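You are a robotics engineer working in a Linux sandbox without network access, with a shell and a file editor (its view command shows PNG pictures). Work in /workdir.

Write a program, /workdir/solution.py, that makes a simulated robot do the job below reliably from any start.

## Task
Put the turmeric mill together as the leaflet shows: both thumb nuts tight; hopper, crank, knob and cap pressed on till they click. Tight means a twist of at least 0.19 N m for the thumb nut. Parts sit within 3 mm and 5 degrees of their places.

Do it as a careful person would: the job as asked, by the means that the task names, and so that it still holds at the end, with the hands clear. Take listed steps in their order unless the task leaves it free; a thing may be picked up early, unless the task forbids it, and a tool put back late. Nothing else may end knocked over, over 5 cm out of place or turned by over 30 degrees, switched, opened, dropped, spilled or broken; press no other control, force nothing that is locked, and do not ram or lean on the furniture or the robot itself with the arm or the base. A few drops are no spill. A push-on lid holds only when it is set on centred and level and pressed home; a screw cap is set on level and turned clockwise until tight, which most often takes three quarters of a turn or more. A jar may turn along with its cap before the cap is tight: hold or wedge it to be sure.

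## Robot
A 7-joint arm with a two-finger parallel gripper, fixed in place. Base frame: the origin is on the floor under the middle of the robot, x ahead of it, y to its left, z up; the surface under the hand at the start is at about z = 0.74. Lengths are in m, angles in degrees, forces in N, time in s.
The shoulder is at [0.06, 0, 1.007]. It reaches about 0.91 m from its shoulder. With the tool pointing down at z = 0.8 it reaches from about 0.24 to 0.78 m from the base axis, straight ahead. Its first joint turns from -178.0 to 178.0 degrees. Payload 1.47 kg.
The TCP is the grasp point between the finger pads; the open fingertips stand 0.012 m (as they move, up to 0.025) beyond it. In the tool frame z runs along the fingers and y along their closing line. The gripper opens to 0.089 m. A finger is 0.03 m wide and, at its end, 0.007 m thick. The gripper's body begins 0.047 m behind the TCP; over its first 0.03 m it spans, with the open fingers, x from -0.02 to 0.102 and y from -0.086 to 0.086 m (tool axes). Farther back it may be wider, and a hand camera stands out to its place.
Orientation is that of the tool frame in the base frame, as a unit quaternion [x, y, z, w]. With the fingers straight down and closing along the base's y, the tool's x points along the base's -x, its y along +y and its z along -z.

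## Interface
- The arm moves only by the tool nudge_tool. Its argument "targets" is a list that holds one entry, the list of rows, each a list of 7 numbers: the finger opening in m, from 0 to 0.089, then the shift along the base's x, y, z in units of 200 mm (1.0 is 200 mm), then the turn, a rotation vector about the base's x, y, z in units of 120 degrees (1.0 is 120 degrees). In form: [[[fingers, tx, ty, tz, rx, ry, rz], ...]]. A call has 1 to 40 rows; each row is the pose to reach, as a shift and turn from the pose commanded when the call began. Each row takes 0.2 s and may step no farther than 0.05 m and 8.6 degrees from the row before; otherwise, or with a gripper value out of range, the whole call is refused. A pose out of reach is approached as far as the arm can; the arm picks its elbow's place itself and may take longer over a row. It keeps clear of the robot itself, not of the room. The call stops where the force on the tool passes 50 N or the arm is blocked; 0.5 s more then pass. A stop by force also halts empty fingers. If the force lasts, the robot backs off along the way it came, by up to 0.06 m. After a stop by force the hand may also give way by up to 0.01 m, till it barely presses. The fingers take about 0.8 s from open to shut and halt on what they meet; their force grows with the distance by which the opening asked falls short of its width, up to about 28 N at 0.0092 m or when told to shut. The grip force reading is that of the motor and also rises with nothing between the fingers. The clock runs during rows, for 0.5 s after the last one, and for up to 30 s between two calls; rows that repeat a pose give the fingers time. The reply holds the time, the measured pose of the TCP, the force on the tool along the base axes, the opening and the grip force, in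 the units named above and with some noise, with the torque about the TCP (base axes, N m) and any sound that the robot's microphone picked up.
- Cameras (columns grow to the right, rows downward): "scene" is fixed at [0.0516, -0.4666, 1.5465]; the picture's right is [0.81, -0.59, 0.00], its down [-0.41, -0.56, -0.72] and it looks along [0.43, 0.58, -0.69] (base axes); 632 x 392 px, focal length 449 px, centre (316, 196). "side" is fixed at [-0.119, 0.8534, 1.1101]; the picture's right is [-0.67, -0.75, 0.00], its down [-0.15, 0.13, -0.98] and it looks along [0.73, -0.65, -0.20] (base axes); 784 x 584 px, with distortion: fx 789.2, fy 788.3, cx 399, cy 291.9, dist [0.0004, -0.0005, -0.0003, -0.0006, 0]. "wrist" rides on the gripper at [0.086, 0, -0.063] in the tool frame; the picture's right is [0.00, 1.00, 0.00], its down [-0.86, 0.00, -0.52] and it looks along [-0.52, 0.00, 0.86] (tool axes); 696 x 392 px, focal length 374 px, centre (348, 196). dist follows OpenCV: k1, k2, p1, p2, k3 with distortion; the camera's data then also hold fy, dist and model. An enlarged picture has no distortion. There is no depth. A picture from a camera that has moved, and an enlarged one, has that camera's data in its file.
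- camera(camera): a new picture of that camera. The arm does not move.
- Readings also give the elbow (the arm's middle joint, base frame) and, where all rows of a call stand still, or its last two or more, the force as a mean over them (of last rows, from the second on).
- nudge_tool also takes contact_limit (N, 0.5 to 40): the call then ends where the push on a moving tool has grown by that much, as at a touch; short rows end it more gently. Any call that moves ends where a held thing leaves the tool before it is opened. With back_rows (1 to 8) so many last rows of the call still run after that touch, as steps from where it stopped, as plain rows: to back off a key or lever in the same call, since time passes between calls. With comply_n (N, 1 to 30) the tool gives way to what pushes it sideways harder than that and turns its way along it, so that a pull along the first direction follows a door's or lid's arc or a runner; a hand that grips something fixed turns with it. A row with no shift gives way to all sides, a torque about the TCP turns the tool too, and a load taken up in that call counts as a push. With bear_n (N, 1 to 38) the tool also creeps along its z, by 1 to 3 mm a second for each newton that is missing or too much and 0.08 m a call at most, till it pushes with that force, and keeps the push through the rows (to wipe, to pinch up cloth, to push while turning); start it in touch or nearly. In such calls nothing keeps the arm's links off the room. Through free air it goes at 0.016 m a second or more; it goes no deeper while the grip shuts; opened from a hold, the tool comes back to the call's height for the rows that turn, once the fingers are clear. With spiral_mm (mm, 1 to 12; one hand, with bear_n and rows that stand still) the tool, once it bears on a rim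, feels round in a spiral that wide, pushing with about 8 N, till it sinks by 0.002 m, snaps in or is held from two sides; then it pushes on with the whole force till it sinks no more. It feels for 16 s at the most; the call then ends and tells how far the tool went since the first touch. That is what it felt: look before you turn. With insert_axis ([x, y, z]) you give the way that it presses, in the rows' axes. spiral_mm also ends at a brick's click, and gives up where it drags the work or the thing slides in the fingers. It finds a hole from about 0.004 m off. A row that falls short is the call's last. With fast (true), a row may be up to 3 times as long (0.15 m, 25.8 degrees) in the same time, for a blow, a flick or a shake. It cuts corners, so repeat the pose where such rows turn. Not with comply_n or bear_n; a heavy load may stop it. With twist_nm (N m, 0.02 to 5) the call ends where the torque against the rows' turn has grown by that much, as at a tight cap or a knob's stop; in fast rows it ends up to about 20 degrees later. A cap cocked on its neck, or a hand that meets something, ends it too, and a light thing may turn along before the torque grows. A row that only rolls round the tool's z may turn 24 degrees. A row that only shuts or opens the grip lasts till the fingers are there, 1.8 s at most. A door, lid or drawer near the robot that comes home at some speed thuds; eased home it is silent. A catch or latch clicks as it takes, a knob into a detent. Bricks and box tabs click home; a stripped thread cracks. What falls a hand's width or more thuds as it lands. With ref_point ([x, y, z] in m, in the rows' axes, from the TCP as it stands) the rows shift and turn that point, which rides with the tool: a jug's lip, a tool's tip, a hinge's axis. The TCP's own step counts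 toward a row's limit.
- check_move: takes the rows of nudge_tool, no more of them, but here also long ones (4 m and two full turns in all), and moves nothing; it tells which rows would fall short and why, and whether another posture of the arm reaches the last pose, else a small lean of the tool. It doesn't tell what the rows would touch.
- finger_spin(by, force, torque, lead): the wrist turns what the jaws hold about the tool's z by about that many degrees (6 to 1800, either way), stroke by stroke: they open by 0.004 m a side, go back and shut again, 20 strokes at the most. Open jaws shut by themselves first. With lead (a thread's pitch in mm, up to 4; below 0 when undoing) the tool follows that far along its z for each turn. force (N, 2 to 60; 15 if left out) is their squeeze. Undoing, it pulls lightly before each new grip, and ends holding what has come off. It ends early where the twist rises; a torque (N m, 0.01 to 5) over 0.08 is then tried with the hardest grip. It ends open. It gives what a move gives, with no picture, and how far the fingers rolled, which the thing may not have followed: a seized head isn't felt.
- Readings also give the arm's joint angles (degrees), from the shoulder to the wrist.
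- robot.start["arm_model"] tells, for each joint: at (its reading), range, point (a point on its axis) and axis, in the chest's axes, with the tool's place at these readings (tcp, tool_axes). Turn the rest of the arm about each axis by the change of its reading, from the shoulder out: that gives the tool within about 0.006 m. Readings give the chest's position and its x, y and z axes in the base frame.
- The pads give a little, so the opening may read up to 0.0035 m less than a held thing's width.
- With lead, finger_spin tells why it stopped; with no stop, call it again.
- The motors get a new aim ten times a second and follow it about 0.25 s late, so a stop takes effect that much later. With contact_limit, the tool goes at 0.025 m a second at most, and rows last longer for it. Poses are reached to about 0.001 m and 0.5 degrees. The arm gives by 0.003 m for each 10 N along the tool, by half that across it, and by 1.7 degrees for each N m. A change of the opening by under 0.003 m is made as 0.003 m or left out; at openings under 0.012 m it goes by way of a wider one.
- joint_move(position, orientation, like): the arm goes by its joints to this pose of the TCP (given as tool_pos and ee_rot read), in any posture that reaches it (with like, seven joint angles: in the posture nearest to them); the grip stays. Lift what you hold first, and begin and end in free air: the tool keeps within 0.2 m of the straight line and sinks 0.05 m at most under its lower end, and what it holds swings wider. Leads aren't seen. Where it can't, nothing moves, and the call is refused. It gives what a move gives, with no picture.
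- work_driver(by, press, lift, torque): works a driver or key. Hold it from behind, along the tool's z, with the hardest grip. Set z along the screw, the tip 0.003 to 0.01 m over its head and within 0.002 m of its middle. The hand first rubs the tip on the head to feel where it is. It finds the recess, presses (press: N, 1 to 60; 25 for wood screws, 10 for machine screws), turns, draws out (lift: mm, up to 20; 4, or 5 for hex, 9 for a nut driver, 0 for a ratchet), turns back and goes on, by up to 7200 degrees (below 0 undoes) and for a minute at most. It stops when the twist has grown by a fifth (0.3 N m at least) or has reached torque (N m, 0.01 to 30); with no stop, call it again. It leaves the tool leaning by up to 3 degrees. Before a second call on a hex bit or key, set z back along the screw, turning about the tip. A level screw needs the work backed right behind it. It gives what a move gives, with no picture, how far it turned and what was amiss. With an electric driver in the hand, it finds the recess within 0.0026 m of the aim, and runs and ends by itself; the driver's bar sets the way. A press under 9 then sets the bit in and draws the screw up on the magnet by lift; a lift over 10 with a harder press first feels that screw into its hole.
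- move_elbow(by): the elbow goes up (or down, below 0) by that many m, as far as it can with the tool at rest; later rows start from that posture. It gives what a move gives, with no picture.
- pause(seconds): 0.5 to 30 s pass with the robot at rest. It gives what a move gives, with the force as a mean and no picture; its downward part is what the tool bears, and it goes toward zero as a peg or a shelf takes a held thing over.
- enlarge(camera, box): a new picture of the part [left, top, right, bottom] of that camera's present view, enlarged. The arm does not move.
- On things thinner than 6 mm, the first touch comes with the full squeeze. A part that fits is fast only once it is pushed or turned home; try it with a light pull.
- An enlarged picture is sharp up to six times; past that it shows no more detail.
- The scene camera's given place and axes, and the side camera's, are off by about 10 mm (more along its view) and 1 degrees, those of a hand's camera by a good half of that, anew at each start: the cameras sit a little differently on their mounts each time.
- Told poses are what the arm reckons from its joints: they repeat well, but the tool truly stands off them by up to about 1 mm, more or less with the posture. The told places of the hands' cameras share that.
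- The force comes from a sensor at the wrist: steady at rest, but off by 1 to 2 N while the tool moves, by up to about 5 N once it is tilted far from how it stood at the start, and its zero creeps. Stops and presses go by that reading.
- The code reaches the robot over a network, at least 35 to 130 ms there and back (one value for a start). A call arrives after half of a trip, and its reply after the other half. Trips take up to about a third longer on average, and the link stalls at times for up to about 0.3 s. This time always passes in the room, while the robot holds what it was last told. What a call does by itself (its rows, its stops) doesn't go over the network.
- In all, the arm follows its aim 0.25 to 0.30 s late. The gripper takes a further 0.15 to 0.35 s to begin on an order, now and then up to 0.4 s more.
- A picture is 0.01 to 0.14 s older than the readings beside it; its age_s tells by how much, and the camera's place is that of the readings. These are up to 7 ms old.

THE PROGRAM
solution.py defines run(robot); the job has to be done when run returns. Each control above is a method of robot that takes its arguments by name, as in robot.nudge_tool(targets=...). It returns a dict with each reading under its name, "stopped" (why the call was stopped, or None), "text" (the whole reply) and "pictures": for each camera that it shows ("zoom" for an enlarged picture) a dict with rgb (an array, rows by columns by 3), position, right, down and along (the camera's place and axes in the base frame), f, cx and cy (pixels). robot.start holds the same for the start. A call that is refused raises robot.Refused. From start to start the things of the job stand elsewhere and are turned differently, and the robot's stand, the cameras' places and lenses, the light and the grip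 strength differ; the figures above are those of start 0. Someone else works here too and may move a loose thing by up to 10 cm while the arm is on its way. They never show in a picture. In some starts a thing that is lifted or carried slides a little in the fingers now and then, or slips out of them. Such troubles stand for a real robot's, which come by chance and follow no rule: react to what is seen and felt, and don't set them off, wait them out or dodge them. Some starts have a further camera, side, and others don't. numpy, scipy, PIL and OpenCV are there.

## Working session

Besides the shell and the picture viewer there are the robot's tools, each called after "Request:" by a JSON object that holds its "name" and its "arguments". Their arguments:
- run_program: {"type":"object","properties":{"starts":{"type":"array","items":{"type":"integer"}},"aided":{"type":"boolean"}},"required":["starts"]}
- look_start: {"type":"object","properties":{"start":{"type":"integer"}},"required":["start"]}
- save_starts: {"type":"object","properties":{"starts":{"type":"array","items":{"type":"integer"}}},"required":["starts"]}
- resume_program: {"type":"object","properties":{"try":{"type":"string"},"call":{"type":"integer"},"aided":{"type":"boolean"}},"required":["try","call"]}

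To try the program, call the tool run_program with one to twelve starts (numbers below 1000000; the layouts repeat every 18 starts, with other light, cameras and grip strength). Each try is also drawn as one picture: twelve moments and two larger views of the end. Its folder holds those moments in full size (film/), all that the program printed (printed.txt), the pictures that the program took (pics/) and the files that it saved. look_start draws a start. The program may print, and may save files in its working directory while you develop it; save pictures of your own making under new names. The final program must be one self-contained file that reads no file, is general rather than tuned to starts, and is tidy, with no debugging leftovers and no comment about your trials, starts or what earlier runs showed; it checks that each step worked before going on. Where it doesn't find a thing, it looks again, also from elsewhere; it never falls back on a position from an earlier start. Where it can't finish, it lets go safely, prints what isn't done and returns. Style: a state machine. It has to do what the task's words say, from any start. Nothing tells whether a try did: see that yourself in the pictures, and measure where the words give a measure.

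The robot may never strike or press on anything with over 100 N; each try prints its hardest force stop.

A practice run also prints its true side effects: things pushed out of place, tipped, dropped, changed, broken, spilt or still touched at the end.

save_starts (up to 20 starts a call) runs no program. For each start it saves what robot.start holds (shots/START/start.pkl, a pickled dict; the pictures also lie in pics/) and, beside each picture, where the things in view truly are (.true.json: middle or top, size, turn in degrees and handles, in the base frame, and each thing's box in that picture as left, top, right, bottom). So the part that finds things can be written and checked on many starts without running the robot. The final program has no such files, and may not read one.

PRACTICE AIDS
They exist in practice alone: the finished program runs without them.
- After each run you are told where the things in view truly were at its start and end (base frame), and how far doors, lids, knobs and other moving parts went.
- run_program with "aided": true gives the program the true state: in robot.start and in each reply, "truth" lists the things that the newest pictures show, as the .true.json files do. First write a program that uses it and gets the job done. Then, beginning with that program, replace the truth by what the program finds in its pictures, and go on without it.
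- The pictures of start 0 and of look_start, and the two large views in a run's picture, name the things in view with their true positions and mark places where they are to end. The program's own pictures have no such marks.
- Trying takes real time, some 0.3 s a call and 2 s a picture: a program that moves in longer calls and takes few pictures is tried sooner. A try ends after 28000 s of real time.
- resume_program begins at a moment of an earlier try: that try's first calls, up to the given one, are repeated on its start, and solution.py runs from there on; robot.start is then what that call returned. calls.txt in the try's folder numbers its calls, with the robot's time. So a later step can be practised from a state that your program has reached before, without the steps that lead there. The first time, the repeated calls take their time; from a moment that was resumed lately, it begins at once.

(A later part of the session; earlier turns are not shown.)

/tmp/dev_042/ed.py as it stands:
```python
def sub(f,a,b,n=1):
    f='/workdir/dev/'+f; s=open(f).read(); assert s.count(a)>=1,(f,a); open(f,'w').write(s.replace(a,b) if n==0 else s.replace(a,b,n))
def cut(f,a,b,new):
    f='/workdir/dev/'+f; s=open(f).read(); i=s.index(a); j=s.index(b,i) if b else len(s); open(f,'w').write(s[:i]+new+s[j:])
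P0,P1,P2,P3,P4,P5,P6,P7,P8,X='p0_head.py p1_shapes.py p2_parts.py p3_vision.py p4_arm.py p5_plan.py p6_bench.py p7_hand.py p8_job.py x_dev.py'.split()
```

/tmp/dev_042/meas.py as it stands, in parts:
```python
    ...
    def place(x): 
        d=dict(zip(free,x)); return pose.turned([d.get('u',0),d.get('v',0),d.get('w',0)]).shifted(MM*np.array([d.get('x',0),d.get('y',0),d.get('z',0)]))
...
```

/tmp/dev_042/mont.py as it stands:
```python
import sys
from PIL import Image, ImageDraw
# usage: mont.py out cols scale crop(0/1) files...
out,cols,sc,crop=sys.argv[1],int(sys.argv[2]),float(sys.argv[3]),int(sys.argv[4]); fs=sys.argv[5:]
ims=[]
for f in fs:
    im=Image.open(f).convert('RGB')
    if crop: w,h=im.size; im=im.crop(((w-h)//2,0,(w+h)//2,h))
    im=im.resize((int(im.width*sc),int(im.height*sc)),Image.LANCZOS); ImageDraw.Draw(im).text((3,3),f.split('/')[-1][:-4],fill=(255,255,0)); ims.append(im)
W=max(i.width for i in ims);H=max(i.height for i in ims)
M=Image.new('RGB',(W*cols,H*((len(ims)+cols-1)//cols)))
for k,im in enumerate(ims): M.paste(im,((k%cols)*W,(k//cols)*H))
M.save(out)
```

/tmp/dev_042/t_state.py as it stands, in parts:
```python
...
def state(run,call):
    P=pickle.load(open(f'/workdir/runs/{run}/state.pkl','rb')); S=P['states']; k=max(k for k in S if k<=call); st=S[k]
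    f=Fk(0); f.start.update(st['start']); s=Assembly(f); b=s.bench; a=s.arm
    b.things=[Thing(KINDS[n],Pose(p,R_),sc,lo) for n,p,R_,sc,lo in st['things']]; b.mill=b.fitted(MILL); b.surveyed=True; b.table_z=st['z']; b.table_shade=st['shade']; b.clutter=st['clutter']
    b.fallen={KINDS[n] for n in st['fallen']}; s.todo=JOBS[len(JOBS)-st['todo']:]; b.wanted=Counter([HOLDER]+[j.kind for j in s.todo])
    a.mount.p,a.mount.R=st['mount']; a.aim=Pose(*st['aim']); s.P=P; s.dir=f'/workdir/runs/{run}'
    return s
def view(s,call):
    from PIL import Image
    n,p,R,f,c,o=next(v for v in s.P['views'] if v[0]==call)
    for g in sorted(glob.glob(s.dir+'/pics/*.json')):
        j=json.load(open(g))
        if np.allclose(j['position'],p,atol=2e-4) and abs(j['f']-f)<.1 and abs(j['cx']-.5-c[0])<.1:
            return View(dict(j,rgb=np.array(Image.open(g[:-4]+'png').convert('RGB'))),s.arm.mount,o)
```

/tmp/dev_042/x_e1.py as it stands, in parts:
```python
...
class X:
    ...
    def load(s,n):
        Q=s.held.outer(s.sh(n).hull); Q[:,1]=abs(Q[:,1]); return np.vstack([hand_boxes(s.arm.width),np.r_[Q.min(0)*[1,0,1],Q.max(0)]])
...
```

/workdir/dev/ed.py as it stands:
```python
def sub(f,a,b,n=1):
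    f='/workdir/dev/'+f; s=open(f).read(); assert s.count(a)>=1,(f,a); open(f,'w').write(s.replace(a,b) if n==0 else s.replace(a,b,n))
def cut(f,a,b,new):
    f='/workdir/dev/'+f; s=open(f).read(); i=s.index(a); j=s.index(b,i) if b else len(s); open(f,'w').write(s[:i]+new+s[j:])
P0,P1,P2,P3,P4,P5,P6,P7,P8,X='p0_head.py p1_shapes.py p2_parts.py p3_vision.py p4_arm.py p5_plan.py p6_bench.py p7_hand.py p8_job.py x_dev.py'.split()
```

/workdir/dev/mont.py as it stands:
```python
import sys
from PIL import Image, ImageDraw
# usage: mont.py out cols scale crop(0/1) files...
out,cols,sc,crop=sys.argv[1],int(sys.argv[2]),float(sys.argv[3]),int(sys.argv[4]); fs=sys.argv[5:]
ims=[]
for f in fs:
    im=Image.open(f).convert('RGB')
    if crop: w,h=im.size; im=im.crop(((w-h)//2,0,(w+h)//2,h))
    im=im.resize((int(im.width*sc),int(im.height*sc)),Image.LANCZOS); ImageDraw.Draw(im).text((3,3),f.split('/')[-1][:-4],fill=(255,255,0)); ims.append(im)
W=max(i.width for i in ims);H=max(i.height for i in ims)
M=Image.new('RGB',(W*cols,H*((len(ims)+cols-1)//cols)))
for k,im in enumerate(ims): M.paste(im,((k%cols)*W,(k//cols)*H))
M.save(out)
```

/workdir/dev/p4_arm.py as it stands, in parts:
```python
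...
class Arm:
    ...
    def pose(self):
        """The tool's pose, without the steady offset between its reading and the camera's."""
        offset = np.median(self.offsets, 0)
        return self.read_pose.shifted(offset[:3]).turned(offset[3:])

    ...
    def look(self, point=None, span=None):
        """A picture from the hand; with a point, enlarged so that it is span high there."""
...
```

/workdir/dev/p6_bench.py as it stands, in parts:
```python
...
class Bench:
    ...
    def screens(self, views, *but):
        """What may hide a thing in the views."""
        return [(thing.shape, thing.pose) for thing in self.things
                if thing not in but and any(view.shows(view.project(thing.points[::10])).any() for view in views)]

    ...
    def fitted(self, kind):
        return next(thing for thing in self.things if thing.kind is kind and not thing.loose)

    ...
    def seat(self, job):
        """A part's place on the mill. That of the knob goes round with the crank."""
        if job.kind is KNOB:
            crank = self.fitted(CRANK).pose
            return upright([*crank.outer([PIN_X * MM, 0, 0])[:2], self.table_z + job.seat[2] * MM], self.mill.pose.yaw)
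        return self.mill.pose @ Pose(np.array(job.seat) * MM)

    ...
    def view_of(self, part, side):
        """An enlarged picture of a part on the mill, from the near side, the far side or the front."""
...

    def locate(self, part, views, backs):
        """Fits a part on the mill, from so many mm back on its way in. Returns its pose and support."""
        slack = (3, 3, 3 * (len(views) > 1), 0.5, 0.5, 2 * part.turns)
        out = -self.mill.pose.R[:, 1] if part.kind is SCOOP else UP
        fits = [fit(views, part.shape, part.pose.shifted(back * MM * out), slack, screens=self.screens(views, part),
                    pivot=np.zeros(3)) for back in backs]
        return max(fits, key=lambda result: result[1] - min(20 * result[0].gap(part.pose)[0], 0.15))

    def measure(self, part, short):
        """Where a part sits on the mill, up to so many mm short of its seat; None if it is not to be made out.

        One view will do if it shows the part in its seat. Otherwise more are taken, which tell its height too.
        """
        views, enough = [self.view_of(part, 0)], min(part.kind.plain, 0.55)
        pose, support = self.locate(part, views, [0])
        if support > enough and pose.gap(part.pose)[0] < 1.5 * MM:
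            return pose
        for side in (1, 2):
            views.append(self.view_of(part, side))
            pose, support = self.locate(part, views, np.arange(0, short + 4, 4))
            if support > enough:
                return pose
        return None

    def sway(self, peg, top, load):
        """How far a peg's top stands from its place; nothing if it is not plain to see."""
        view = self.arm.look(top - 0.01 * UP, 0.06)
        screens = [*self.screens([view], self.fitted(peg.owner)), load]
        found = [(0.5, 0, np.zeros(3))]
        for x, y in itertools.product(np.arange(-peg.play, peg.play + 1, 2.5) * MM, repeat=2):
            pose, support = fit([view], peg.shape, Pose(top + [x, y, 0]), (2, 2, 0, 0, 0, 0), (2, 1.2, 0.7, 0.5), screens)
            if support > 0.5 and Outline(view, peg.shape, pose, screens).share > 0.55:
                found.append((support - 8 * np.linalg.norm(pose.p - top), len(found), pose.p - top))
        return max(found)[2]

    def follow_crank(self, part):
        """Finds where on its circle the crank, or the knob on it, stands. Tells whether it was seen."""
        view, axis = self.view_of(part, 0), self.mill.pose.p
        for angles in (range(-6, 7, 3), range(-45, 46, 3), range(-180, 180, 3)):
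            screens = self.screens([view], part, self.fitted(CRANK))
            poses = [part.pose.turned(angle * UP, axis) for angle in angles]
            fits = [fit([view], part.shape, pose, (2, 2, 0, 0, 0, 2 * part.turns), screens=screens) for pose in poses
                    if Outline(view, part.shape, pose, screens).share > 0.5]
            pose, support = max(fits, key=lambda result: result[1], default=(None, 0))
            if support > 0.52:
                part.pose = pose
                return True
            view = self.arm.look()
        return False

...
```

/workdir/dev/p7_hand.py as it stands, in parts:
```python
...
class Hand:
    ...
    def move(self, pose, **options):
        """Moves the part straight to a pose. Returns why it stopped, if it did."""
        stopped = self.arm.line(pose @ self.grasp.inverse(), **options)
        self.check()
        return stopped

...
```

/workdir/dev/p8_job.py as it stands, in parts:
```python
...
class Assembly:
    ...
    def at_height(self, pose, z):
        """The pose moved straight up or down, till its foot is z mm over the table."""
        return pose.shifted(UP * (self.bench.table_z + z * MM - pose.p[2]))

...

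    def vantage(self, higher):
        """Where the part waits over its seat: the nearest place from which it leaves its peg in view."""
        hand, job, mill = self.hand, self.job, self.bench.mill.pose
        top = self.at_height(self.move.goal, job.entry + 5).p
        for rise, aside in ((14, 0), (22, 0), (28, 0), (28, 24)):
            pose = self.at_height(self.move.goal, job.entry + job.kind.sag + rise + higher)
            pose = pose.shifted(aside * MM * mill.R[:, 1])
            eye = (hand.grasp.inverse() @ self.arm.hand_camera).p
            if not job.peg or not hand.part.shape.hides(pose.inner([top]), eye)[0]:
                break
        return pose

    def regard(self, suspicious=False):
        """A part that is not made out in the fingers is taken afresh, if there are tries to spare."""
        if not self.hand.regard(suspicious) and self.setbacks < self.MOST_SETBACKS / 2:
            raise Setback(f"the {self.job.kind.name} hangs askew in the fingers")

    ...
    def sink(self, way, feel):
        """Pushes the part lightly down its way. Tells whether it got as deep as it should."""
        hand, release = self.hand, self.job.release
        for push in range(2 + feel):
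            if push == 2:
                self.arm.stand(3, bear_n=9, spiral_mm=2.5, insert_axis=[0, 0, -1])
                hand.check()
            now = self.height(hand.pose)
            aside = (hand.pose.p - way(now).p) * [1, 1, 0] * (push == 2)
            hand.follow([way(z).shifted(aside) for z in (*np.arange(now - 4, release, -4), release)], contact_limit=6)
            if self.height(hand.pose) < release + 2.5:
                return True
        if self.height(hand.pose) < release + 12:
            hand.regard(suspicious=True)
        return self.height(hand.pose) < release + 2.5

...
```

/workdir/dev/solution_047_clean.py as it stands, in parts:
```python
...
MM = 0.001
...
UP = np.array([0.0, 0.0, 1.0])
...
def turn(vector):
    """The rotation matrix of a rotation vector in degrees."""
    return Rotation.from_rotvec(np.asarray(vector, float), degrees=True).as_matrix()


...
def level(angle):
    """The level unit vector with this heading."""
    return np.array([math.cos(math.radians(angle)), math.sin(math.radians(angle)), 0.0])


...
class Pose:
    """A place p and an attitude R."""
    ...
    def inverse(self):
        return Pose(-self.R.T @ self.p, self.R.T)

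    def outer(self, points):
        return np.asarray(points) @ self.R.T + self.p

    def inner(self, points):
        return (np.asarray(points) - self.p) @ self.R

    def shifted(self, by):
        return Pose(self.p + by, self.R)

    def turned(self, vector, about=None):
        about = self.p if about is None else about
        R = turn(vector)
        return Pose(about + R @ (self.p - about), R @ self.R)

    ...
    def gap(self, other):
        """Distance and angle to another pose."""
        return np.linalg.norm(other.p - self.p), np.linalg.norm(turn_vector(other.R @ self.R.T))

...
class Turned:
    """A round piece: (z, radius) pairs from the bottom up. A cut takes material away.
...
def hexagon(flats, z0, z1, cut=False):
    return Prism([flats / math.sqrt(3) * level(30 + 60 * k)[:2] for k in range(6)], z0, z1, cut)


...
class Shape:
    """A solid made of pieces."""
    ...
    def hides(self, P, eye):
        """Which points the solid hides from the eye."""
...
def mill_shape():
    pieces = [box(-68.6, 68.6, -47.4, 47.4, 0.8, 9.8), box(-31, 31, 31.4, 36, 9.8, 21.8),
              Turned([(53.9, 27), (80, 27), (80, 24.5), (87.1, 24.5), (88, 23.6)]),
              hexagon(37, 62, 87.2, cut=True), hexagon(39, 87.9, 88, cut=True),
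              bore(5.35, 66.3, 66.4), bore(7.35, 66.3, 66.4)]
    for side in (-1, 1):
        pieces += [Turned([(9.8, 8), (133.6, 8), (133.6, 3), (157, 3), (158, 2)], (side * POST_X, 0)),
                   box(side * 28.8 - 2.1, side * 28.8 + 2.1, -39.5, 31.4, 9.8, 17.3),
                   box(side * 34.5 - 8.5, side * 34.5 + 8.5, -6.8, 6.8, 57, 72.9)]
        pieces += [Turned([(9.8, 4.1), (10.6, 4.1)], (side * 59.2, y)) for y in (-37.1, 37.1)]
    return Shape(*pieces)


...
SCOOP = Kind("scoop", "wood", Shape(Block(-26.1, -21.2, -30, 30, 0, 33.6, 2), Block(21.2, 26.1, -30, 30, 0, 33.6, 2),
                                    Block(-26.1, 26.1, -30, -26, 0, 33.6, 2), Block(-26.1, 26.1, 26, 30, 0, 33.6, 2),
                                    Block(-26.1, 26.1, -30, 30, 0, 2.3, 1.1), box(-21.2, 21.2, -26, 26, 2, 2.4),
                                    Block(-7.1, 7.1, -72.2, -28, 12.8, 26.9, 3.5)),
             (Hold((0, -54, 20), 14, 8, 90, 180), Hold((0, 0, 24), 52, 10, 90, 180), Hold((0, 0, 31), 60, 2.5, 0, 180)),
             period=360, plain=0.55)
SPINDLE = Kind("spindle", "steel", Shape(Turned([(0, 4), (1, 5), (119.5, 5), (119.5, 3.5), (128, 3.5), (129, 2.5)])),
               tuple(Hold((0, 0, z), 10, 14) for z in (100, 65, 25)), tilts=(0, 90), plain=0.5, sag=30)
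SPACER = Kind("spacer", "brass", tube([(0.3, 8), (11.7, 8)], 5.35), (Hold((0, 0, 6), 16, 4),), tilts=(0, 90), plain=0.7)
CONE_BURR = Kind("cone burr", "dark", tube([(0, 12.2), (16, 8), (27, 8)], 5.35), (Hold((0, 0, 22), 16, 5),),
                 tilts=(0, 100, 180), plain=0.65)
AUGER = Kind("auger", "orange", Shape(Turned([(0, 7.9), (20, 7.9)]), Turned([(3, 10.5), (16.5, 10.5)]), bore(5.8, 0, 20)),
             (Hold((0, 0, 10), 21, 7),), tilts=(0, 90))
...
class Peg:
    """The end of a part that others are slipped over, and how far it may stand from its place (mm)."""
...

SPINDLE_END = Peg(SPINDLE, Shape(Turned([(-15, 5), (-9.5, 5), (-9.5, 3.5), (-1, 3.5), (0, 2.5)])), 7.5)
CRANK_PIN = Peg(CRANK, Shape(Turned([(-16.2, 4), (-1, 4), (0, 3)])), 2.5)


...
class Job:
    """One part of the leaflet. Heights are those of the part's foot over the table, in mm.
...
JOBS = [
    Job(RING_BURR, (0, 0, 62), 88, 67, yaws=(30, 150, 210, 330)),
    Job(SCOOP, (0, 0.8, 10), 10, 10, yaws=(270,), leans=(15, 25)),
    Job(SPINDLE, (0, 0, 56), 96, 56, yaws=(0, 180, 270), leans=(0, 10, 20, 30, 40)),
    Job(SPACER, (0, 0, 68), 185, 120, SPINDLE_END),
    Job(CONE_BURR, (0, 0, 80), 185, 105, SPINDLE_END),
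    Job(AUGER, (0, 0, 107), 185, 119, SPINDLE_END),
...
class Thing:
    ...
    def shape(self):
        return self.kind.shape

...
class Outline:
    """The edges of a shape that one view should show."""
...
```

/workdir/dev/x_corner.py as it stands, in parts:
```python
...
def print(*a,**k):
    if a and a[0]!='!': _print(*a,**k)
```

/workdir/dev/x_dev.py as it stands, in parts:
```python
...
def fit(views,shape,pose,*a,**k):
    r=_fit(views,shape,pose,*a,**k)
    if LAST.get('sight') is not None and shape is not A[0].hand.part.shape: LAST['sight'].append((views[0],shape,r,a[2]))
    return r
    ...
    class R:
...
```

View /tmp/m.jpg

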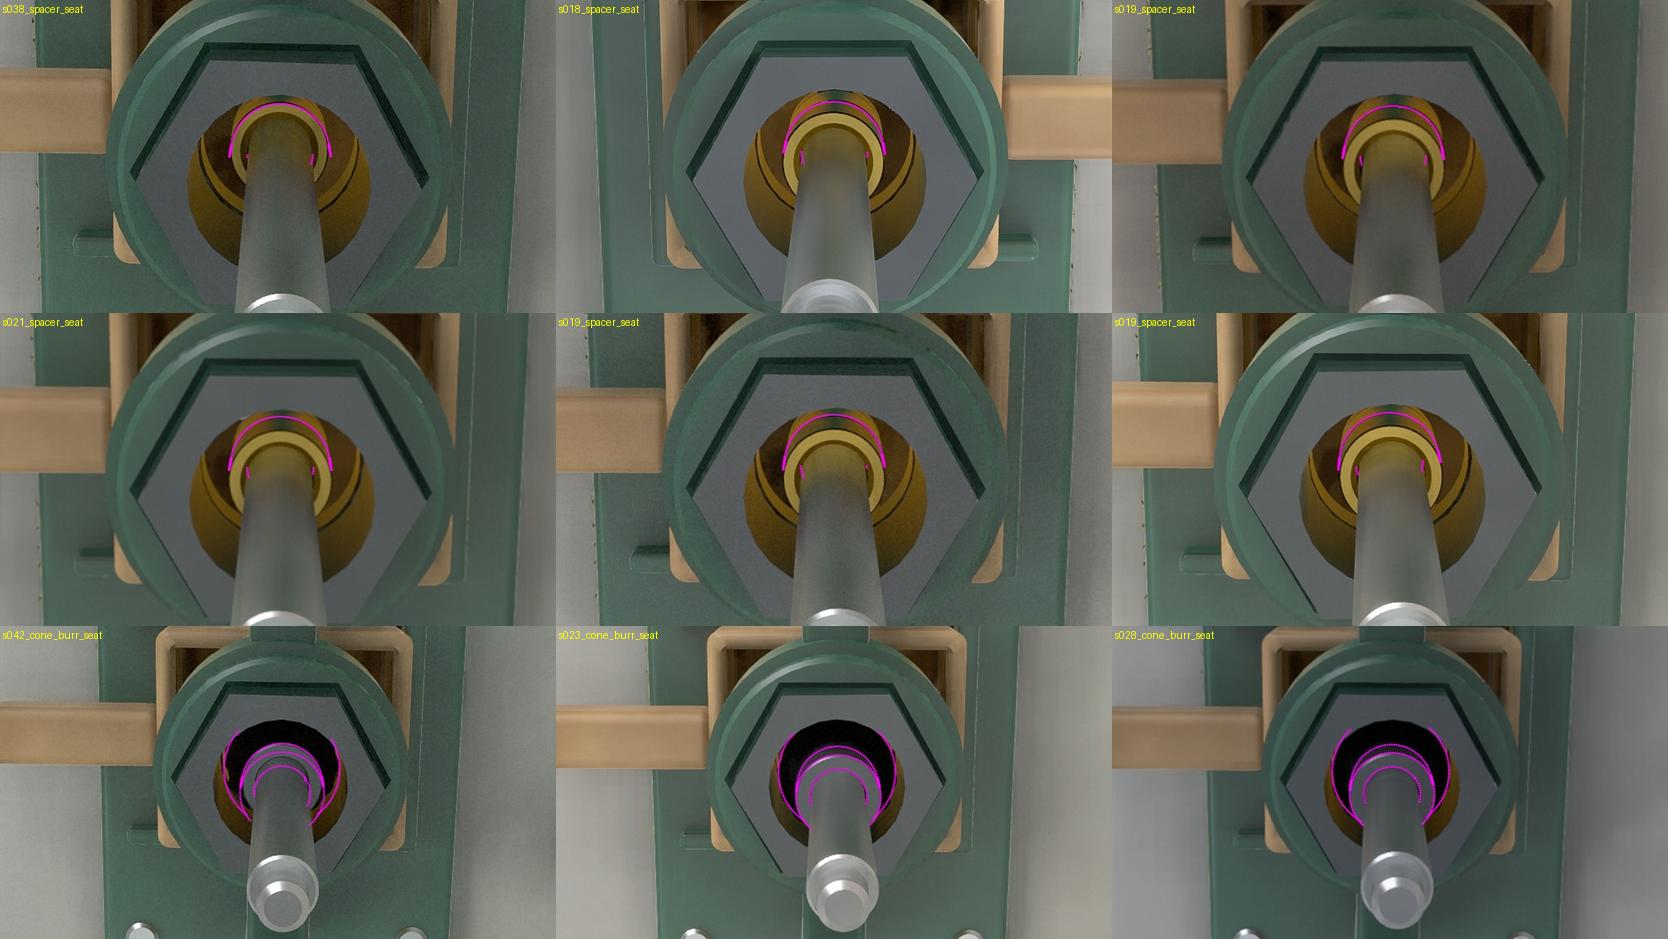

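```bash
cd /workdir && sed -n 1,176p dev/p1_shapes.py; head -30 dev/meas.py
```

```text
# ---------------------------------------------------------------- shapes (given in mm)

class Turned:
    """A round piece: (z, radius) pairs from the bottom up. A cut takes material away.

    Above its foot, the rims of a smooth piece show only where they are its outline.
    """

    def __init__(self, profile, at=(0, 0), cut=False, smooth=False):
        self.z, self.r = np.array(profile, float).T * MM
        self.at, self.cut, self.smooth = np.array([*at, 0.0]) * MM, cut, smooth
        self.low = self.at + [-self.r.max(), -self.r.max(), self.z[0]]
        self.high = self.at + [self.r.max(), self.r.max(), self.z[-1]]

    def depth(self, P):
        z = P[..., 2]
        side = np.interp(z, self.z, self.r) - np.hypot(P[..., 0] - self.at[0], P[..., 1] - self.at[1])
        return np.minimum(side, np.minimum(z - self.z[0], self.z[-1] - z))

    def ring(self, z, r, step):
        a = np.linspace(0, 2 * np.pi, max(10, int(2 * np.pi * r / step)), endpoint=False)
        out = np.c_[np.cos(a), np.sin(a), 0 * a]
        return self.at + z * UP + r * out, np.cross(UP, out)

    def hull(self, step):
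        between = np.arange(self.z[0] + 2 * step, self.z[-1] - step, 2 * step)
        rings = [*zip(self.z, self.r), *zip(between, np.interp(between, self.z, self.r))]
        return np.vstack([self.ring(z, r, step)[0] for z, r in rings])

    def edges(self, eye, step):
        e = eye - self.at
        faces = np.c_[np.diff(self.z, append=self.z[-1]), -np.diff(self.r, append=0)]
        for k, (z, r) in enumerate(zip(self.z, self.r)):
            P, T = self.ring(z, r, step)
            sight = np.c_[np.cross(T, UP) @ e - r, np.full(len(P), e[2] - z)]
            shown = (sight @ faces[k - 1]) * (sight @ faces[k]) < 0 if self.smooth and k else slice(None)
            yield P[shown], T[shown]
        if self.cut:
            return
        for z0, r0, z1, r1 in zip(self.z, self.r, self.z[1:], self.r[1:]):
            if z1 - z0 < 1.2 * MM:
                continue
            cosine = (r0 + (r1 - r0) / (z1 - z0) * (e[2] - z0)) / (math.hypot(e[0], e[1]) + 1e-9)
            if abs(cosine) < 1:
                for side in (-1, 1):
                    out = level(heading(e) + side * math.degrees(math.acos(cosine)))
                    yield line_points(self.at + z0 * UP + r0 * out, self.at + z1 * UP + r1 * out, step)


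class Prism:
    """A convex outline, its corners anticlockwise, drawn up from z0 to z1."""

    def __init__(self, corners, z0, z1, cut=False):
        self.corners = np.c_[np.array(corners, float) * MM, np.zeros(len(corners))]
        self.z0, self.z1, self.cut = z0 * MM, z1 * MM, cut
        self.normals = unit(np.cross(np.roll(self.corners, -1, 0) - self.corners, UP))
        self.offsets = (self.normals * self.corners).sum(1)
        self.low, self.high = self.corners.min(0) + self.z0 * UP, self.corners.max(0) + self.z1 * UP

    def depth(self, P):
        depth = np.minimum(P[..., 2] - self.z0, self.z1 - P[..., 2])
        for normal, offset in zip(self.normals, self.offsets):
            depth = np.minimum(depth, offset - P[..., 0] * normal[0] - P[..., 1] * normal[1])
        return depth

    def hull(self, step):
        return np.vstack([points for points, _ in self.edges(None, step)])

    def edges(self, eye, step):
        for a, b in zip(self.corners, np.roll(self.corners, -1, 0)):
            yield line_points(a + self.z0 * UP, b + self.z0 * UP, step)
            yield line_points(a + self.z1 * UP, b + self.z1 * UP, step)
            yield line_points(a + self.z0 * UP, a + self.z1 * UP, step)


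class Block:
    """A box with rounded edges, which show only where they are its outline."""

    cut = False

    def __init__(self, x0, x1, y0, y1, z0, z1, radius):
        self.hull = box(x0, x1, y0, y1, z0, z1).hull
        self.low, self.high, self.radius = np.array([x0, y0, z0]) * MM, np.array([x1, y1, z1]) * MM, radius * MM
        self.middle, self.core = (self.low + self.high) / 2, (self.high - self.low) / 2 - self.radius

    def depth(self, P):
        beyond = np.abs(P - self.middle) - self.core
        return self.radius - np.linalg.norm(np.maximum(beyond, 0), axis=-1) - np.minimum(beyond.max(-1), 0)

    def edges(self, eye, step):
        for along, sides in itertools.product(np.eye(3), itertools.product((-1, 1), repeat=2)):
            corner = sides[0] * np.roll(along, 1) + sides[1] * np.roll(along, 2)
            middle = self.middle + corner * self.core
            out = unit(np.cross(along, eye - middle))
            out *= np.sign(out @ corner)
            if (out * corner >= 0).all():
                middle = middle + self.radius * out
                yield line_points(middle - along * self.core, middle + along * self.core, step)


def line_points(a, b, step):
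    count = max(1, round(np.linalg.norm(b - a) / step))
    share = (np.arange(count)[:, None] + 0.5) / count
    return a + share * (b - a), np.tile(unit(b - a), (count, 1))


def box(x0, x1, y0, y1, z0, z1, cut=False):
    return Prism([(x0, y0), (x1, y0), (x1, y1), (x0, y1)], z0, z1, cut)


def hexagon(flats, z0, z1, cut=False):
    return Prism([flats / math.sqrt(3) * level(30 + 60 * k)[:2] for k in range(6)], z0, z1, cut)


def bore(radius, z0, z1, at=(0, 0)):
    return Turned([(z0, radius), (z1, radius)], at, cut=True)


class Shape:
    """A solid made of pieces."""

    def __init__(self, *pieces):
        self.pieces = pieces
        self.low = np.min([piece.low for piece in pieces], 0)
        self.high = np.max([piece.high for piece in pieces], 0)
        self.middle = (self.low + self.high) / 2
        self.size = float((self.high - self.low).max())
        self.lumps = [piece.hull(4 * MM) for piece in pieces if not piece.cut]
        self.hull = np.vstack(self.lumps)

    def contains(self, P, margin):
        """Which points lie deeper in the material than margin (or near it, if that is negative)."""
        P = np.asarray(P)
        found = np.zeros(P.shape[:-1], bool)
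        near = ((P > self.low + min(margin, 0)) & (P < self.high - min(margin, 0))).all(-1)
        Q = P[near]
        inside = np.zeros(len(Q), bool)
        for piece in self.pieces:
            if not piece.cut:
                inside |= piece.depth(Q) > margin
        for piece in self.pieces:
            if piece.cut:
                inside &= piece.depth(Q) < -margin
        found[near] = inside
        return found

    def hides(self, P, eye):
        """Which points the solid hides from the eye."""
        rays = unit(eye - P)
        with np.errstate(divide="ignore", invalid="ignore"):
            ends = np.stack([(self.low - P) / rays, (self.high - P) / rays])
        first = np.maximum(np.nanmax(ends.min(0), 1), 0.3 * MM)
        last = np.nanmin(ends.max(0), 1)
        through = np.flatnonzero(last > first)
        share = np.linspace(0, 1, 48) ** 1.6
        along = first[through, None] + (last - first)[through, None] * share
        hidden = np.zeros(len(P), bool)
        hidden[through] = self.contains(P[through, None] + along[..., None] * rays[through, None], 0.1 * MM).any(1)
        return hidden

    def edges(self, eye, step):
        """Points on the edges that the eye sees, and the edges' directions."""
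        parts = [edge for piece in self.pieces for edge in piece.edges(eye, step)]
        P, T = np.vstack([p for p, _ in parts]), np.vstack([t for _, t in parts])
        seen = ~self.hides(P, eye)
        return P[seen], T[seen]

    @lru_cache(maxsize=None)
    def sketch(self, bearing, slant):
        """A few of the edge points that are seen from this direction."""
        way = math.sin(math.radians(slant)) * level(bearing) + math.cos(math.radians(slant)) * UP
        P, T = self.edges(self.middle + 0.35 * way, self.size / 16)
        chosen = np.linspace(0, len(P) - 1, min(len(P), 90)).astype(int)
        return P[chosen], T[chosen]

import sys,pickle; sys.path.insert(0,'/workdir/dev')
import build; exec(build.source())
def overlay(view,items,scale=1):
    im=cv2.resize(view.rgb,None,fx=scale,fy=scale,interpolation=cv2.INTER_CUBIC)
    im=(255*(im/255.)**0.7).astype(np.uint8)
    for sh,pose,*scr in items:
        o=Outline(view,sh,pose,scr[0] if scr else ())
        for u in (o.pixels(pose)[0]+.5)*scale-.5: cv2.circle(im,(int(round(u[0]*16)),int(round(u[1]*16))),12,(255,0,255),-1,cv2.LINE_AA,4)
    return im
def save(name,ims,cols):
    H=max(i.shape[0] for i in ims);W=max(i.shape[1] for i in ims)
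    M=np.zeros((H*((len(ims)+cols-1)//cols),W*cols,3),np.uint8)
    for k,i in enumerate(ims): M[k//cols*H:k//cols*H+i.shape[0],k%cols*W:k%cols*W+i.shape[1]]=i
    cv2.imwrite('/workdir/pics/'+name+'.png',M[:,:,::-1])
def tri(views,pix):
    A=np.zeros((3,3));b=np.zeros(3)
    for v,u in zip(views,pix):
        d=unit(v.rays(np.array(u)));M=np.eye(3)-np.outer(d,d);A+=M;b+=M@v.camera.p
    X=np.linalg.solve(A,b);return X,[np.round(v.project(X)-u,1) for v,u in zip(views,pix)]
def alledges(sh,eye,step):
    parts=[e for pc in sh.pieces for e in pc.edges(eye,step)]
    return np.vstack([p for p,_ in parts]),np.vstack([t for _,t in parts])
def dimfit(views,make,dims,pose,mount=None,reaches=(4,3,2,1.5,1,1,.7,.7),free='xyw',fixed=(),count=70,posestiff=1e-3):
    names=[k for k in dims if k not in fixed]
    def place(x): 
        d=dict(zip(free,x)); return pose.turned([d.get('u',0),d.get('v',0),d.get('w',0)]).shifted(MM*np.array([d.get('x',0),d.get('y',0),d.get('z',0)]))
    for reach in reaches:
        sh=make(**dims); Js=[];rs=[];ws=[];ss=[]
        for v in views:
            eye=pose.inner(v.camera.p); ps=v.pixel_size(pose.outer(sh.middle)); step=max(sh.size/count,2.5*ps)*1.0137
```

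```bash
cd /workdir && cat > /tmp/e.py <<'E'
exec(open('/workdir/dev/ed.py').read())
sub(P2,"hexagon(37, 62, 87.2, cut=True), hexagon(39, 87.9, 88, cut=True),","hexagon(37, 62, 87.6, cut=True), hexagon(39, 87.6, 88, cut=True),")
E
python3 /tmp/e.py; cat > dev/t_spacer.py <<'E'
exec(open('/workdir/dev/t_state.py').read())
import re,os
np.set_printoptions(suppress=True,precision=2)
for kind,idx in ((SPACER,3),(CONE_BURR,4),(AUGER,5)):
  print(kind.name)
  for d in sorted(glob.glob('/workdir/runs/071_*')):
    run=os.path.basename(d); P=pickle.load(open(d+'/state.pkl','rb'))
    k=min(k for k,st in P['states'].items() if st['todo']==len(JOBS)-idx-1)
    s=state(run,k); v=view(s,max(n for n,*_ in P['views'] if n<=k)); b=s.bench
    part=b.fitted(kind); pose,sup=b.locate(part,[v],[0])
    scr=b.screens([v],part)
    low=[round(fit([v],part.shape,part.pose.shifted(dz*MM*UP),(1,1,0,0,0,0),(1.2,.7,.5),scr)[1],2) for dz in (0,-12)]
    print(' ',run[4:],(pose.p-part.pose.p)/MM,round(sup,2),low)
E
python3 dev/t_spacer.py
```

```text
spacer
  start100 [ 0.19 -0.21  0.  ] 0.88 [0.88, 0.69]
  start101 [ 0.13 -0.05  0.  ] 0.89 [0.88, 0.72]
  start102 [-0.16  0.18  0.  ] 0.89 [0.87, 0.71]
  start103 [-0.22 -0.22  0.  ] 0.89 [0.89, 0.73]
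  start104 [-0.13  0.25  0.  ] 0.94 [0.94, 0.77]
  start105 [0.29 0.12 0.  ] 0.89 [0.87, 0.67]
  start94 [0.11 0.41 0.  ] 0.91 [0.83, 0.69]
  start95 [ 0.22 -0.34  0.  ] 0.75 [0.76, 0.92]
  start96 [ 0.08 -0.3   0.  ] 0.89 [0.87, 0.69]
  start97 [ 0.17 -0.15  0.  ] 0.94 [0.94, 0.77]
  start98 [-0.18 -0.16  0.  ] 0.9 [0.88, 0.69]
  start99 [0.01 0.19 0.  ] 0.85 [0.88, 0.69]
cone burr
  start100 [0.22 0.62 0.  ] 0.89 [0.88, 0.53]
  start101 [ 0.63 -0.39  0.  ] 0.87 [0.85, 0.39]
  start102 [-0.27  0.58  0.  ] 0.85 [0.84, 0.47]
  start103 [-0.57  0.4   0.  ] 0.87 [0.86, 0.47]
  start104 [0.15 0.31 0.  ] 0.9 [0.89, 0.63]
  start105 [ 0.19 -0.01  0.  ] 0.89 [0.88, 0.53]
  start94 [0.1  0.02 0.  ] 0.85 [0.85, 0.52]
  start95 [0.33 0.29 0.  ] 0.62 [0.62, 0.75]
  start96 [ 0.11 -0.05  0.  ] 0.85 [0.84, 0.46]
  start97 [-0.04 -0.51  0.  ] 0.85 [0.84, 0.5]
  start98 [-0.22  0.07  0.  ] 0.86 [0.85, 0.48]
  start99 [-0.21  0.14  0.  ] 0.88 [0.86, 0.55]
auger
  start100 [ 0.18 -0.46  0.  ] 0.7 [0.72, 0.53]
  start101 [0.52 0.41 0.  ] 0.73 [0.66, 0.5]
  start102 [0.32 0.09 0.  ] 0.71 [0.69, 0.54]
  start103 [-0.19  0.7   0.  ] 0.79 [0.75, 0.58]
  start104 [-0.04  1.08  0.  ] 0.8 [0.76, 0.61]
  start105 [0.05 1.04 0.  ] 0.8 [0.76, 0.61]
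  start94 [ 0.06 -0.06  0.  ] 0.69 [0.68, 0.55]
  start95 [0.08 0.5  0.  ] 0.52 [0.51, 0.66]
  start96 [0.01 0.45 0.  ] 0.73 [0.72, 0.47]
  start97 [-0.35  0.11  0.  ] 0.67 [0.63, 0.63]
  start98 [-0.22  0.26  0.  ] 0.69 [0.69, 0.52]
  start99 [-0.15  0.83  0.  ] 0.67 [0.58, 0.53]
```

```bash
cd /workdir && cat > /tmp/e.py <<'E'
exec(open('/workdir/dev/ed.py').read())
cut(P2,"SPINDLE_END = Peg(","CRANK_PIN =",'''SPINDLE_END = Peg(SPINDLE, Shape(Turned([(-15, 5), (-9.5, 5), (-9.5, 3.5), (-1, 3.5), (0, 2.5)])), 7.5)
FREE_SPINDLE_END = Peg(SPINDLE, SPINDLE_END.shape, 12.5)
''')
sub(P2,"Job(SPACER, (0, 0, 68), 185, 120, SPINDLE_END)","Job(SPACER, (0, 0, 68), 185, 120, FREE_SPINDLE_END)")
sub(P2,"Job(CONE_BURR, (0, 0, 80), 185, 105, SPINDLE_END)","Job(CONE_BURR, (0, 0, 80), 185, 105, FREE_SPINDLE_END)")
cut(P6,"    def locate(self","    def follow_crank",'''    def locate(self, part, views, backs):
        """Fits a part on the mill, from so many mm back on its way in. Returns its pose and support."""
        tip = 2 if part.kind is SPINDLE else 0.5
        slack = (3, 3, 3 * (len(views) > 1), tip, tip, 2 * part.turns)
        out = -self.mill.pose.R[:, 1] if part.kind is SCOOP else UP
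        starts = [part.pose.shifted(back * MM * out) for back in backs]
        starts += [part.pose.turned(4 * level(angle)) for angle in range(0, 360, 45) if part.kind is SPINDLE]
        fits = [fit(views, part.shape, pose, slack, screens=self.screens(views, part), pivot=np.zeros(3)) for pose in starts]
        return max(fits, key=lambda result: result[1] - min(20 * result[0].gap(part.pose)[0], 0.15))

    def only_socket(self, part, pose, views):
        """Whether what passes for the spacer is the brass socket under its seat."""
        def support(drop):
            return fit(views, part.shape, pose.shifted(-drop * UP), (1, 1, 0, 0, 0, 0), (1.2, 0.7, 0.5),
                       self.screens(views, part))[1]

        return part.kind is SPACER and support(12 * MM) > support(0)

    def measure(self, part, short):
        """Where a part sits on the mill, up to so many mm short of its seat; None if it is not to be made out.

        One view will do if it shows the part in its seat. Otherwise more are taken, which tell its height too.
        """
        views = []
        for side in range(3):
            views.append(self.view_of(part, side))
            pose, support = self.locate(part, views, np.arange(0, short + 4, 4) if side else [0])
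            plain = support > min(part.kind.plain, 0.55) and not self.only_socket(part, pose, views)
            if plain and (side or pose.gap(part.pose)[0] < 1.5 * MM):
                return pose
        return None

    def sway(self, peg, top, load):
        """How far a peg's top stands from its place; nothing if it is not plain to see."""
        view = self.arm.look(top - 0.01 * UP, 0.06)
        screens = [*self.screens([view], self.fitted(peg.owner)), load]
        found = [(0.5, 0, np.zeros(3))]
        for x, y in itertools.product(np.arange(-peg.play, peg.play + 1, 2.5), repeat=2):
            start = Pose(top + [x * MM, y * MM, 0], turn(np.degrees([-y, x, 0]) / 125))
            pose, support = fit([view], peg.shape, start, (2, 2, 0, 0, 0, 0), (2, 1.2, 0.7, 0.5), screens)
            if support > 0.5 and Outline(view, peg.shape, pose, screens).share > 0.55:
                found.append((support - 8 * np.linalg.norm(pose.p - top), len(found), pose.p - top))
        return max(found)[2]

''')
cut(P8,"    def vantage(self","    def regard(self",'''    def vantage(self, higher):
        """Where the part waits over its seat: the nearest place from which it leaves its peg in view."""
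        hand, job, mill = self.hand, self.job, self.bench.mill.pose
        reach = job.peg.play * MM if job.peg is FREE_SPINDLE_END else 0
        tops = self.at_height(self.move.goal, job.entry + 5).p + [reach * level(angle) for angle in range(0, 360, 45)]
        for rise, aside in ((14, 0), (22, 0), (28, 0), (28, 24)):
            pose = self.at_height(self.move.goal, job.entry + job.kind.sag + rise + higher)
            pose = pose.shifted(aside * MM * mill.R[:, 1])
            eye = (hand.grasp.inverse() @ self.arm.hand_camera).p
            if not job.peg or not hand.part.shape.hides(pose.inner(tops), eye).any():
                break
        return pose

''')
sub(P8,'''            aside = (hand.pose.p - way(now).p) * [1, 1, 0] * (push == 2)
''','''            aside = (hand.pose.p - way(now).p) * [1, 1, 0] * (push == 2)
            if np.linalg.norm(aside) > 5 * MM:
                return False
''')
sub(P8,'''"""Pushes the part lightly down its way. Tells whether it got as deep as it should."""''','''"""Pushes the part lightly down its way. Tells whether it got as deep as it should, and not beside its place."""''')
E
python3 /tmp/e.py; grep -h "measure spindle" runs/0{64,71}_*/log.txt | awk '{print $(NF-1)}' | tr '\n' ' '; cat > /tmp/t.py <<'E'
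exec(open('/workdir/dev/t_state.py').read())
import re,os
np.set_printoptions(suppress=True,precision=2)
for d in sorted(glob.glob('/workdir/runs/071_*')):
    run=os.path.basename(d); P=pickle.load(open(d+'/state.pkl','rb'))
    k=min(k for k,st in P['states'].items() if st['todo']==len(JOBS)-3)
    s=state(run,k); v=view(s,max(n for n,*_ in P['views'] if n<=k)); b=s.bench
    part=b.fitted(SPINDLE); t=time.time(); pose,sup=b.locate(part,[v],[0])
    print(' ',run[4:],(pose.p-part.pose.p)/MM,b.mill.pose.inner(pose.outer([0,0,.129]))/MM,round(sup,2),round(time.time()-t,1))
E
python3 /tmp/t.py
```

```text
0.74 0.74 0.78 0.78 0.79 0.83 0.74 0.75 0.79 0.71 0.64 0.69 0.78 0.67 0.62 0.67 0.77 0.81 0.76 0.52 0.74 0.73 0.7 0.78   start100 [ 0.53 -0.81  0.  ] [  0.63   0.22 185.  ] 0.77 0.1
  start101 [0.26 0.99 0.  ] [ -0.25   0.16 185.  ] 0.66 0.2
  start102 [-0.43  1.12  0.  ] [ -0.01   0.05 184.99] 0.64 0.2
  start103 [-0.64  0.32  0.  ] [ -0.46  -0.01 185.  ] 0.66 0.2
  start104 [-0.32  0.47  0.  ] [ -0.23   0.16 185.  ] 0.77 0.2
  start105 [0.48 0.49 0.  ] [ -0.05   0.38 185.  ] 0.77 0.2
  start94 [0.06 1.08 0.  ] [ -0.13  -0.15 185.  ] 0.76 0.1
  start95 [ 0.55 -0.05  0.  ] [ -0.47   1.64 184.99] 0.52 0.2
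  start96 [-0.7   0.42  0.  ] [ -0.09  -0.05 185.  ] 0.73 0.1
  start97 [-0.06  0.85  0.  ] [  0.08   0.32 185.  ] 0.73 0.1
  start98 [-0.08  0.69  0.  ] [  0.22  -0.11 185.  ] 0.71 0.2
  start99 [-0.55  0.57  0.  ] [ -0.3   -0.09 185.  ] 0.78 0.2
```

```bash
cd /workdir && sed -n '/== pick cap/,$p' runs/071_start101/log.txt | grep -v '^   #' | cut -c1-170 | head -60
```

```text
== pick cap #419 t 922.4 [0.67, -0.265, 0.741] tilt 0 lean 0 cost 0.44 seat
  found [-0.18 -0.15 -0.  ] [0. 0. 0.] 0.84 s067
  lower_in cap #428 t 934.4
  route 13 46 z 70 cpu 0.47
!! recover the arm was stopped on its way (stopped in row 11: the held thing left the tool; the commanded pose is now the measured one) #429 937.5 [ 254.9 -185.1   40.2]
  search cap #431 t 940.1
  stock + cap(0.52,-0.16)0.73 -  s068
  study cap #442 [0.516, -0.163, 0.75] tilt 0 -> 85 LEANING 0.61 s069
== pick cap #442 t 952.6 [0.522, -0.158, 0.749] tilt 85 lean 0 cost 0.77 [ 0.51 -0.16  0.75]
  set_down cap #449 t 967.9
  route 1 7 z 72 cpu 0.02
  inhand [0.05 0.06 0.99] [ 0.  -1.3 -0. ] 0.79  [ 238.3 -112.6   22.6] s070
  study cap #461 [0.5, -0.168, 0.75] tilt 90 -> 85 LEANING 0.61 s071
== pick cap #461 t 982.4 [0.506, -0.164, 0.749] tilt 85 lean 0 cost 0.74 [ 0.51 -0.16  0.75]
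  set_down cap #468 t 998.0
  route 1 7 z 72 cpu 0.03
  inhand [0.07 0.02 1.25] [ 0.  -1.2 -0. ] 0.78  [ 238.3 -113.2   22.7] s072
  study cap #480 [0.5, -0.167, 0.75] tilt 90 -> 85 LEANING 0.61 s073
== pick cap #480 t 1012.5 [0.507, -0.164, 0.749] tilt 85 lean 0 cost 0.74 [ 0.51 -0.16  0.75]
  set_down cap #487 t 1027.7
  route 1 7 z 72 cpu 0.02
  inhand [0.07 0.05 1.16] [ 0.  -1.1 -0. ] 0.77  [ 238.5 -113.    23. ] s074
  study cap #499 [0.5, -0.168, 0.75] tilt 90 -> 85 LEANING 0.59 s075
== pick cap #499 t 1042.3 [0.507, -0.164, 0.749] tilt 85 lean 0 cost 0.74 [ 0.51 -0.16  0.75]
  set_down cap #506 t 1057.5
  route 1 7 z 72 cpu 0.02
  inhand [0.06 0.13 1.29] [-0.  -1.1  0. ] 0.78  [ 238.  -112.6   22.5] s076
  study cap #518 [0.499, -0.168, 0.75] tilt 90 -> 85 LEANING 0.58 s077
== pick cap #518 t 1072.2 [0.506, -0.164, 0.749] tilt 85 lean 0 cost 0.74 [ 0.51 -0.16  0.75]
  set_down cap #525 t 1087.5
  route 1 7 z 72 cpu 0.02
  inhand [0.07 0.15 1.42] [-0.  -1.3  0. ] 0.77  [ 238.5 -112.4   22.4] s078
  study cap #537 [0.499, -0.167, 0.75] tilt 90 -> 85 LEANING 0.6 s079
== pick cap #537 t 1102.1 [0.506, -0.163, 0.749] tilt 85 lean 0 cost 0.74 [ 0.51 -0.16  0.75]
  set_down cap #544 t 1117.0
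  route 1 7 z 72 cpu 0.02
  inhand [0.06 0.11 1.1 ] [-0. -1.  0.] 0.78  [ 238.3 -112.6   22.8] s080
  study cap #556 [0.5, -0.168, 0.75] tilt 90 -> 85 LEANING 0.59 s081
== pick cap #556 t 1131.2 [0.506, -0.164, 0.749] tilt 85 lean 0 cost 0.74 [ 0.51 -0.16  0.75]
  set_down cap #563 t 1146.3
  route 1 7 z 72 cpu 0.02
  inhand [0.06 0.06 1.15] [ 0.  -1.1 -0. ] 0.77  [ 238.2 -112.4   22.5] s082
  study cap #575 [0.5, -0.168, 0.75] tilt 90 -> 85 LEANING 0.6 s083
== pick cap #575 t 1160.7 [0.507, -0.164, 0.749] tilt 85 lean 0 cost 0.74 [ 0.51 -0.16  0.75]
  set_down cap #582 t 1176.1
  route 1 7 z 72 cpu 0.02
  inhand [0.05 0.04 0.84] [ 0.  -1.2 -0. ] 0.77  [ 238.3 -112.8   23.1] s084
  study cap #594 [0.5, -0.168, 0.75] tilt 90 -> 85 LEANING 0.56 s085
== pick cap #594 t 1190.3 [0.506, -0.164, 0.749] tilt 85 lean 0 cost 0.74 [ 0.51 -0.16  0.75]
  set_down cap #601 t 1205.6
  route 1 7 z 72 cpu 0.02
  inhand [0.06 0.11 1.11] [-0.  -1.3  0. ] 0.78  [ 238.6 -112.4   22.3] s086
  study cap #613 [0.5, -0.168, 0.75] tilt 90 -> 85 LEANING 0.56 s087
== pick cap #613 t 1220.0 [0.507, -0.164, 0.749] tilt 85 lean 0 cost 0.74 [ 0.51 -0.16  0.75]
  set_down cap #620 t 1235.5
  route 1 7 z 72 cpu 0.02
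  inhand [0.05 0.09 1.23] [-0.  -1.2  0. ] 0.78  [ 237.8 -112.9   22.4] s088
  study cap #632 [0.5, -0.168, 0.75] tilt 90 -> 85 LEANING 0.61 s089
== pick cap #632 t 1249.9 [0.507, -0.164, 0.749] tilt 85 lean 0 cost 0.73 [ 0.51 -0.16  0.75]
  set_down cap #639 t 1265.2
```

```bash
cd /workdir/runs/071_start101; python3 ../../dev/mont.py /tmp/m.jpg 3 0.8 0 s069* s070* s071* s073* s067* ../071_start95/s017*; grep -h "study" ../0[4-7]*/log.txt | grep -v "tilt 0 -> 0 " | awk '{n=""; for(i=2;$i!~/^#/;i++) n=n $i; print n, $(NF-3), $(NF-2)}' | sed 's/-> //' | sort | uniq -c | sort -k2,2 -k3n | awk '{printf "%s:%s%s(x%s)  ", $2,$3,$4,$1}' | fold -w 200
```

```text
auger:0(x3)  auger:90(x7)  bridge:0(x1)  bridge:84LEANING(x1)  bridge:91LEANING(x11)  bridge:96LEANING(x4)  bridge:98LEANING(x4)  bush:0(x3)  bush:4LEANING(x1)  bush:69(x3)  bush:135LEANING(x1)  bush:
180(x2)  cap:0(x1)  cap:85LEANING(x12)  cap:90(x4)  cap:180(x1)  crank:0(x7)  crank:12LEANING(x1)  crank:13LEANING(x3)  crank:14LEANING(x1)  crank:78LEANING(x1)  crank:89LEANING(x1)  crank:90LEANING(x
1)  crank:91LEANING(x2)  crank:92LEANING(x1)  crank:93LEANING(x1)  crank:164LEANING(x1)  crank:167LEANING(x1)  crank:168LEANING(x5)  crank:169LEANING(x1)  crank:170LEANING(x1)  hopper:74(x2)  knob:79(
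x8)  knob:90(x8)  knob:155LEANING(x1)  knob:179LEANING(x2)  scoop:0(x3)  scoop:12LEANING(x2)  scoop:90(x8)  scoop:180(x2)  thumbnut:4LEANING(x1)  thumbnut:7LEANING(x1)  thumbnut:45(x1)  thumbnut:90(x1
)  
```

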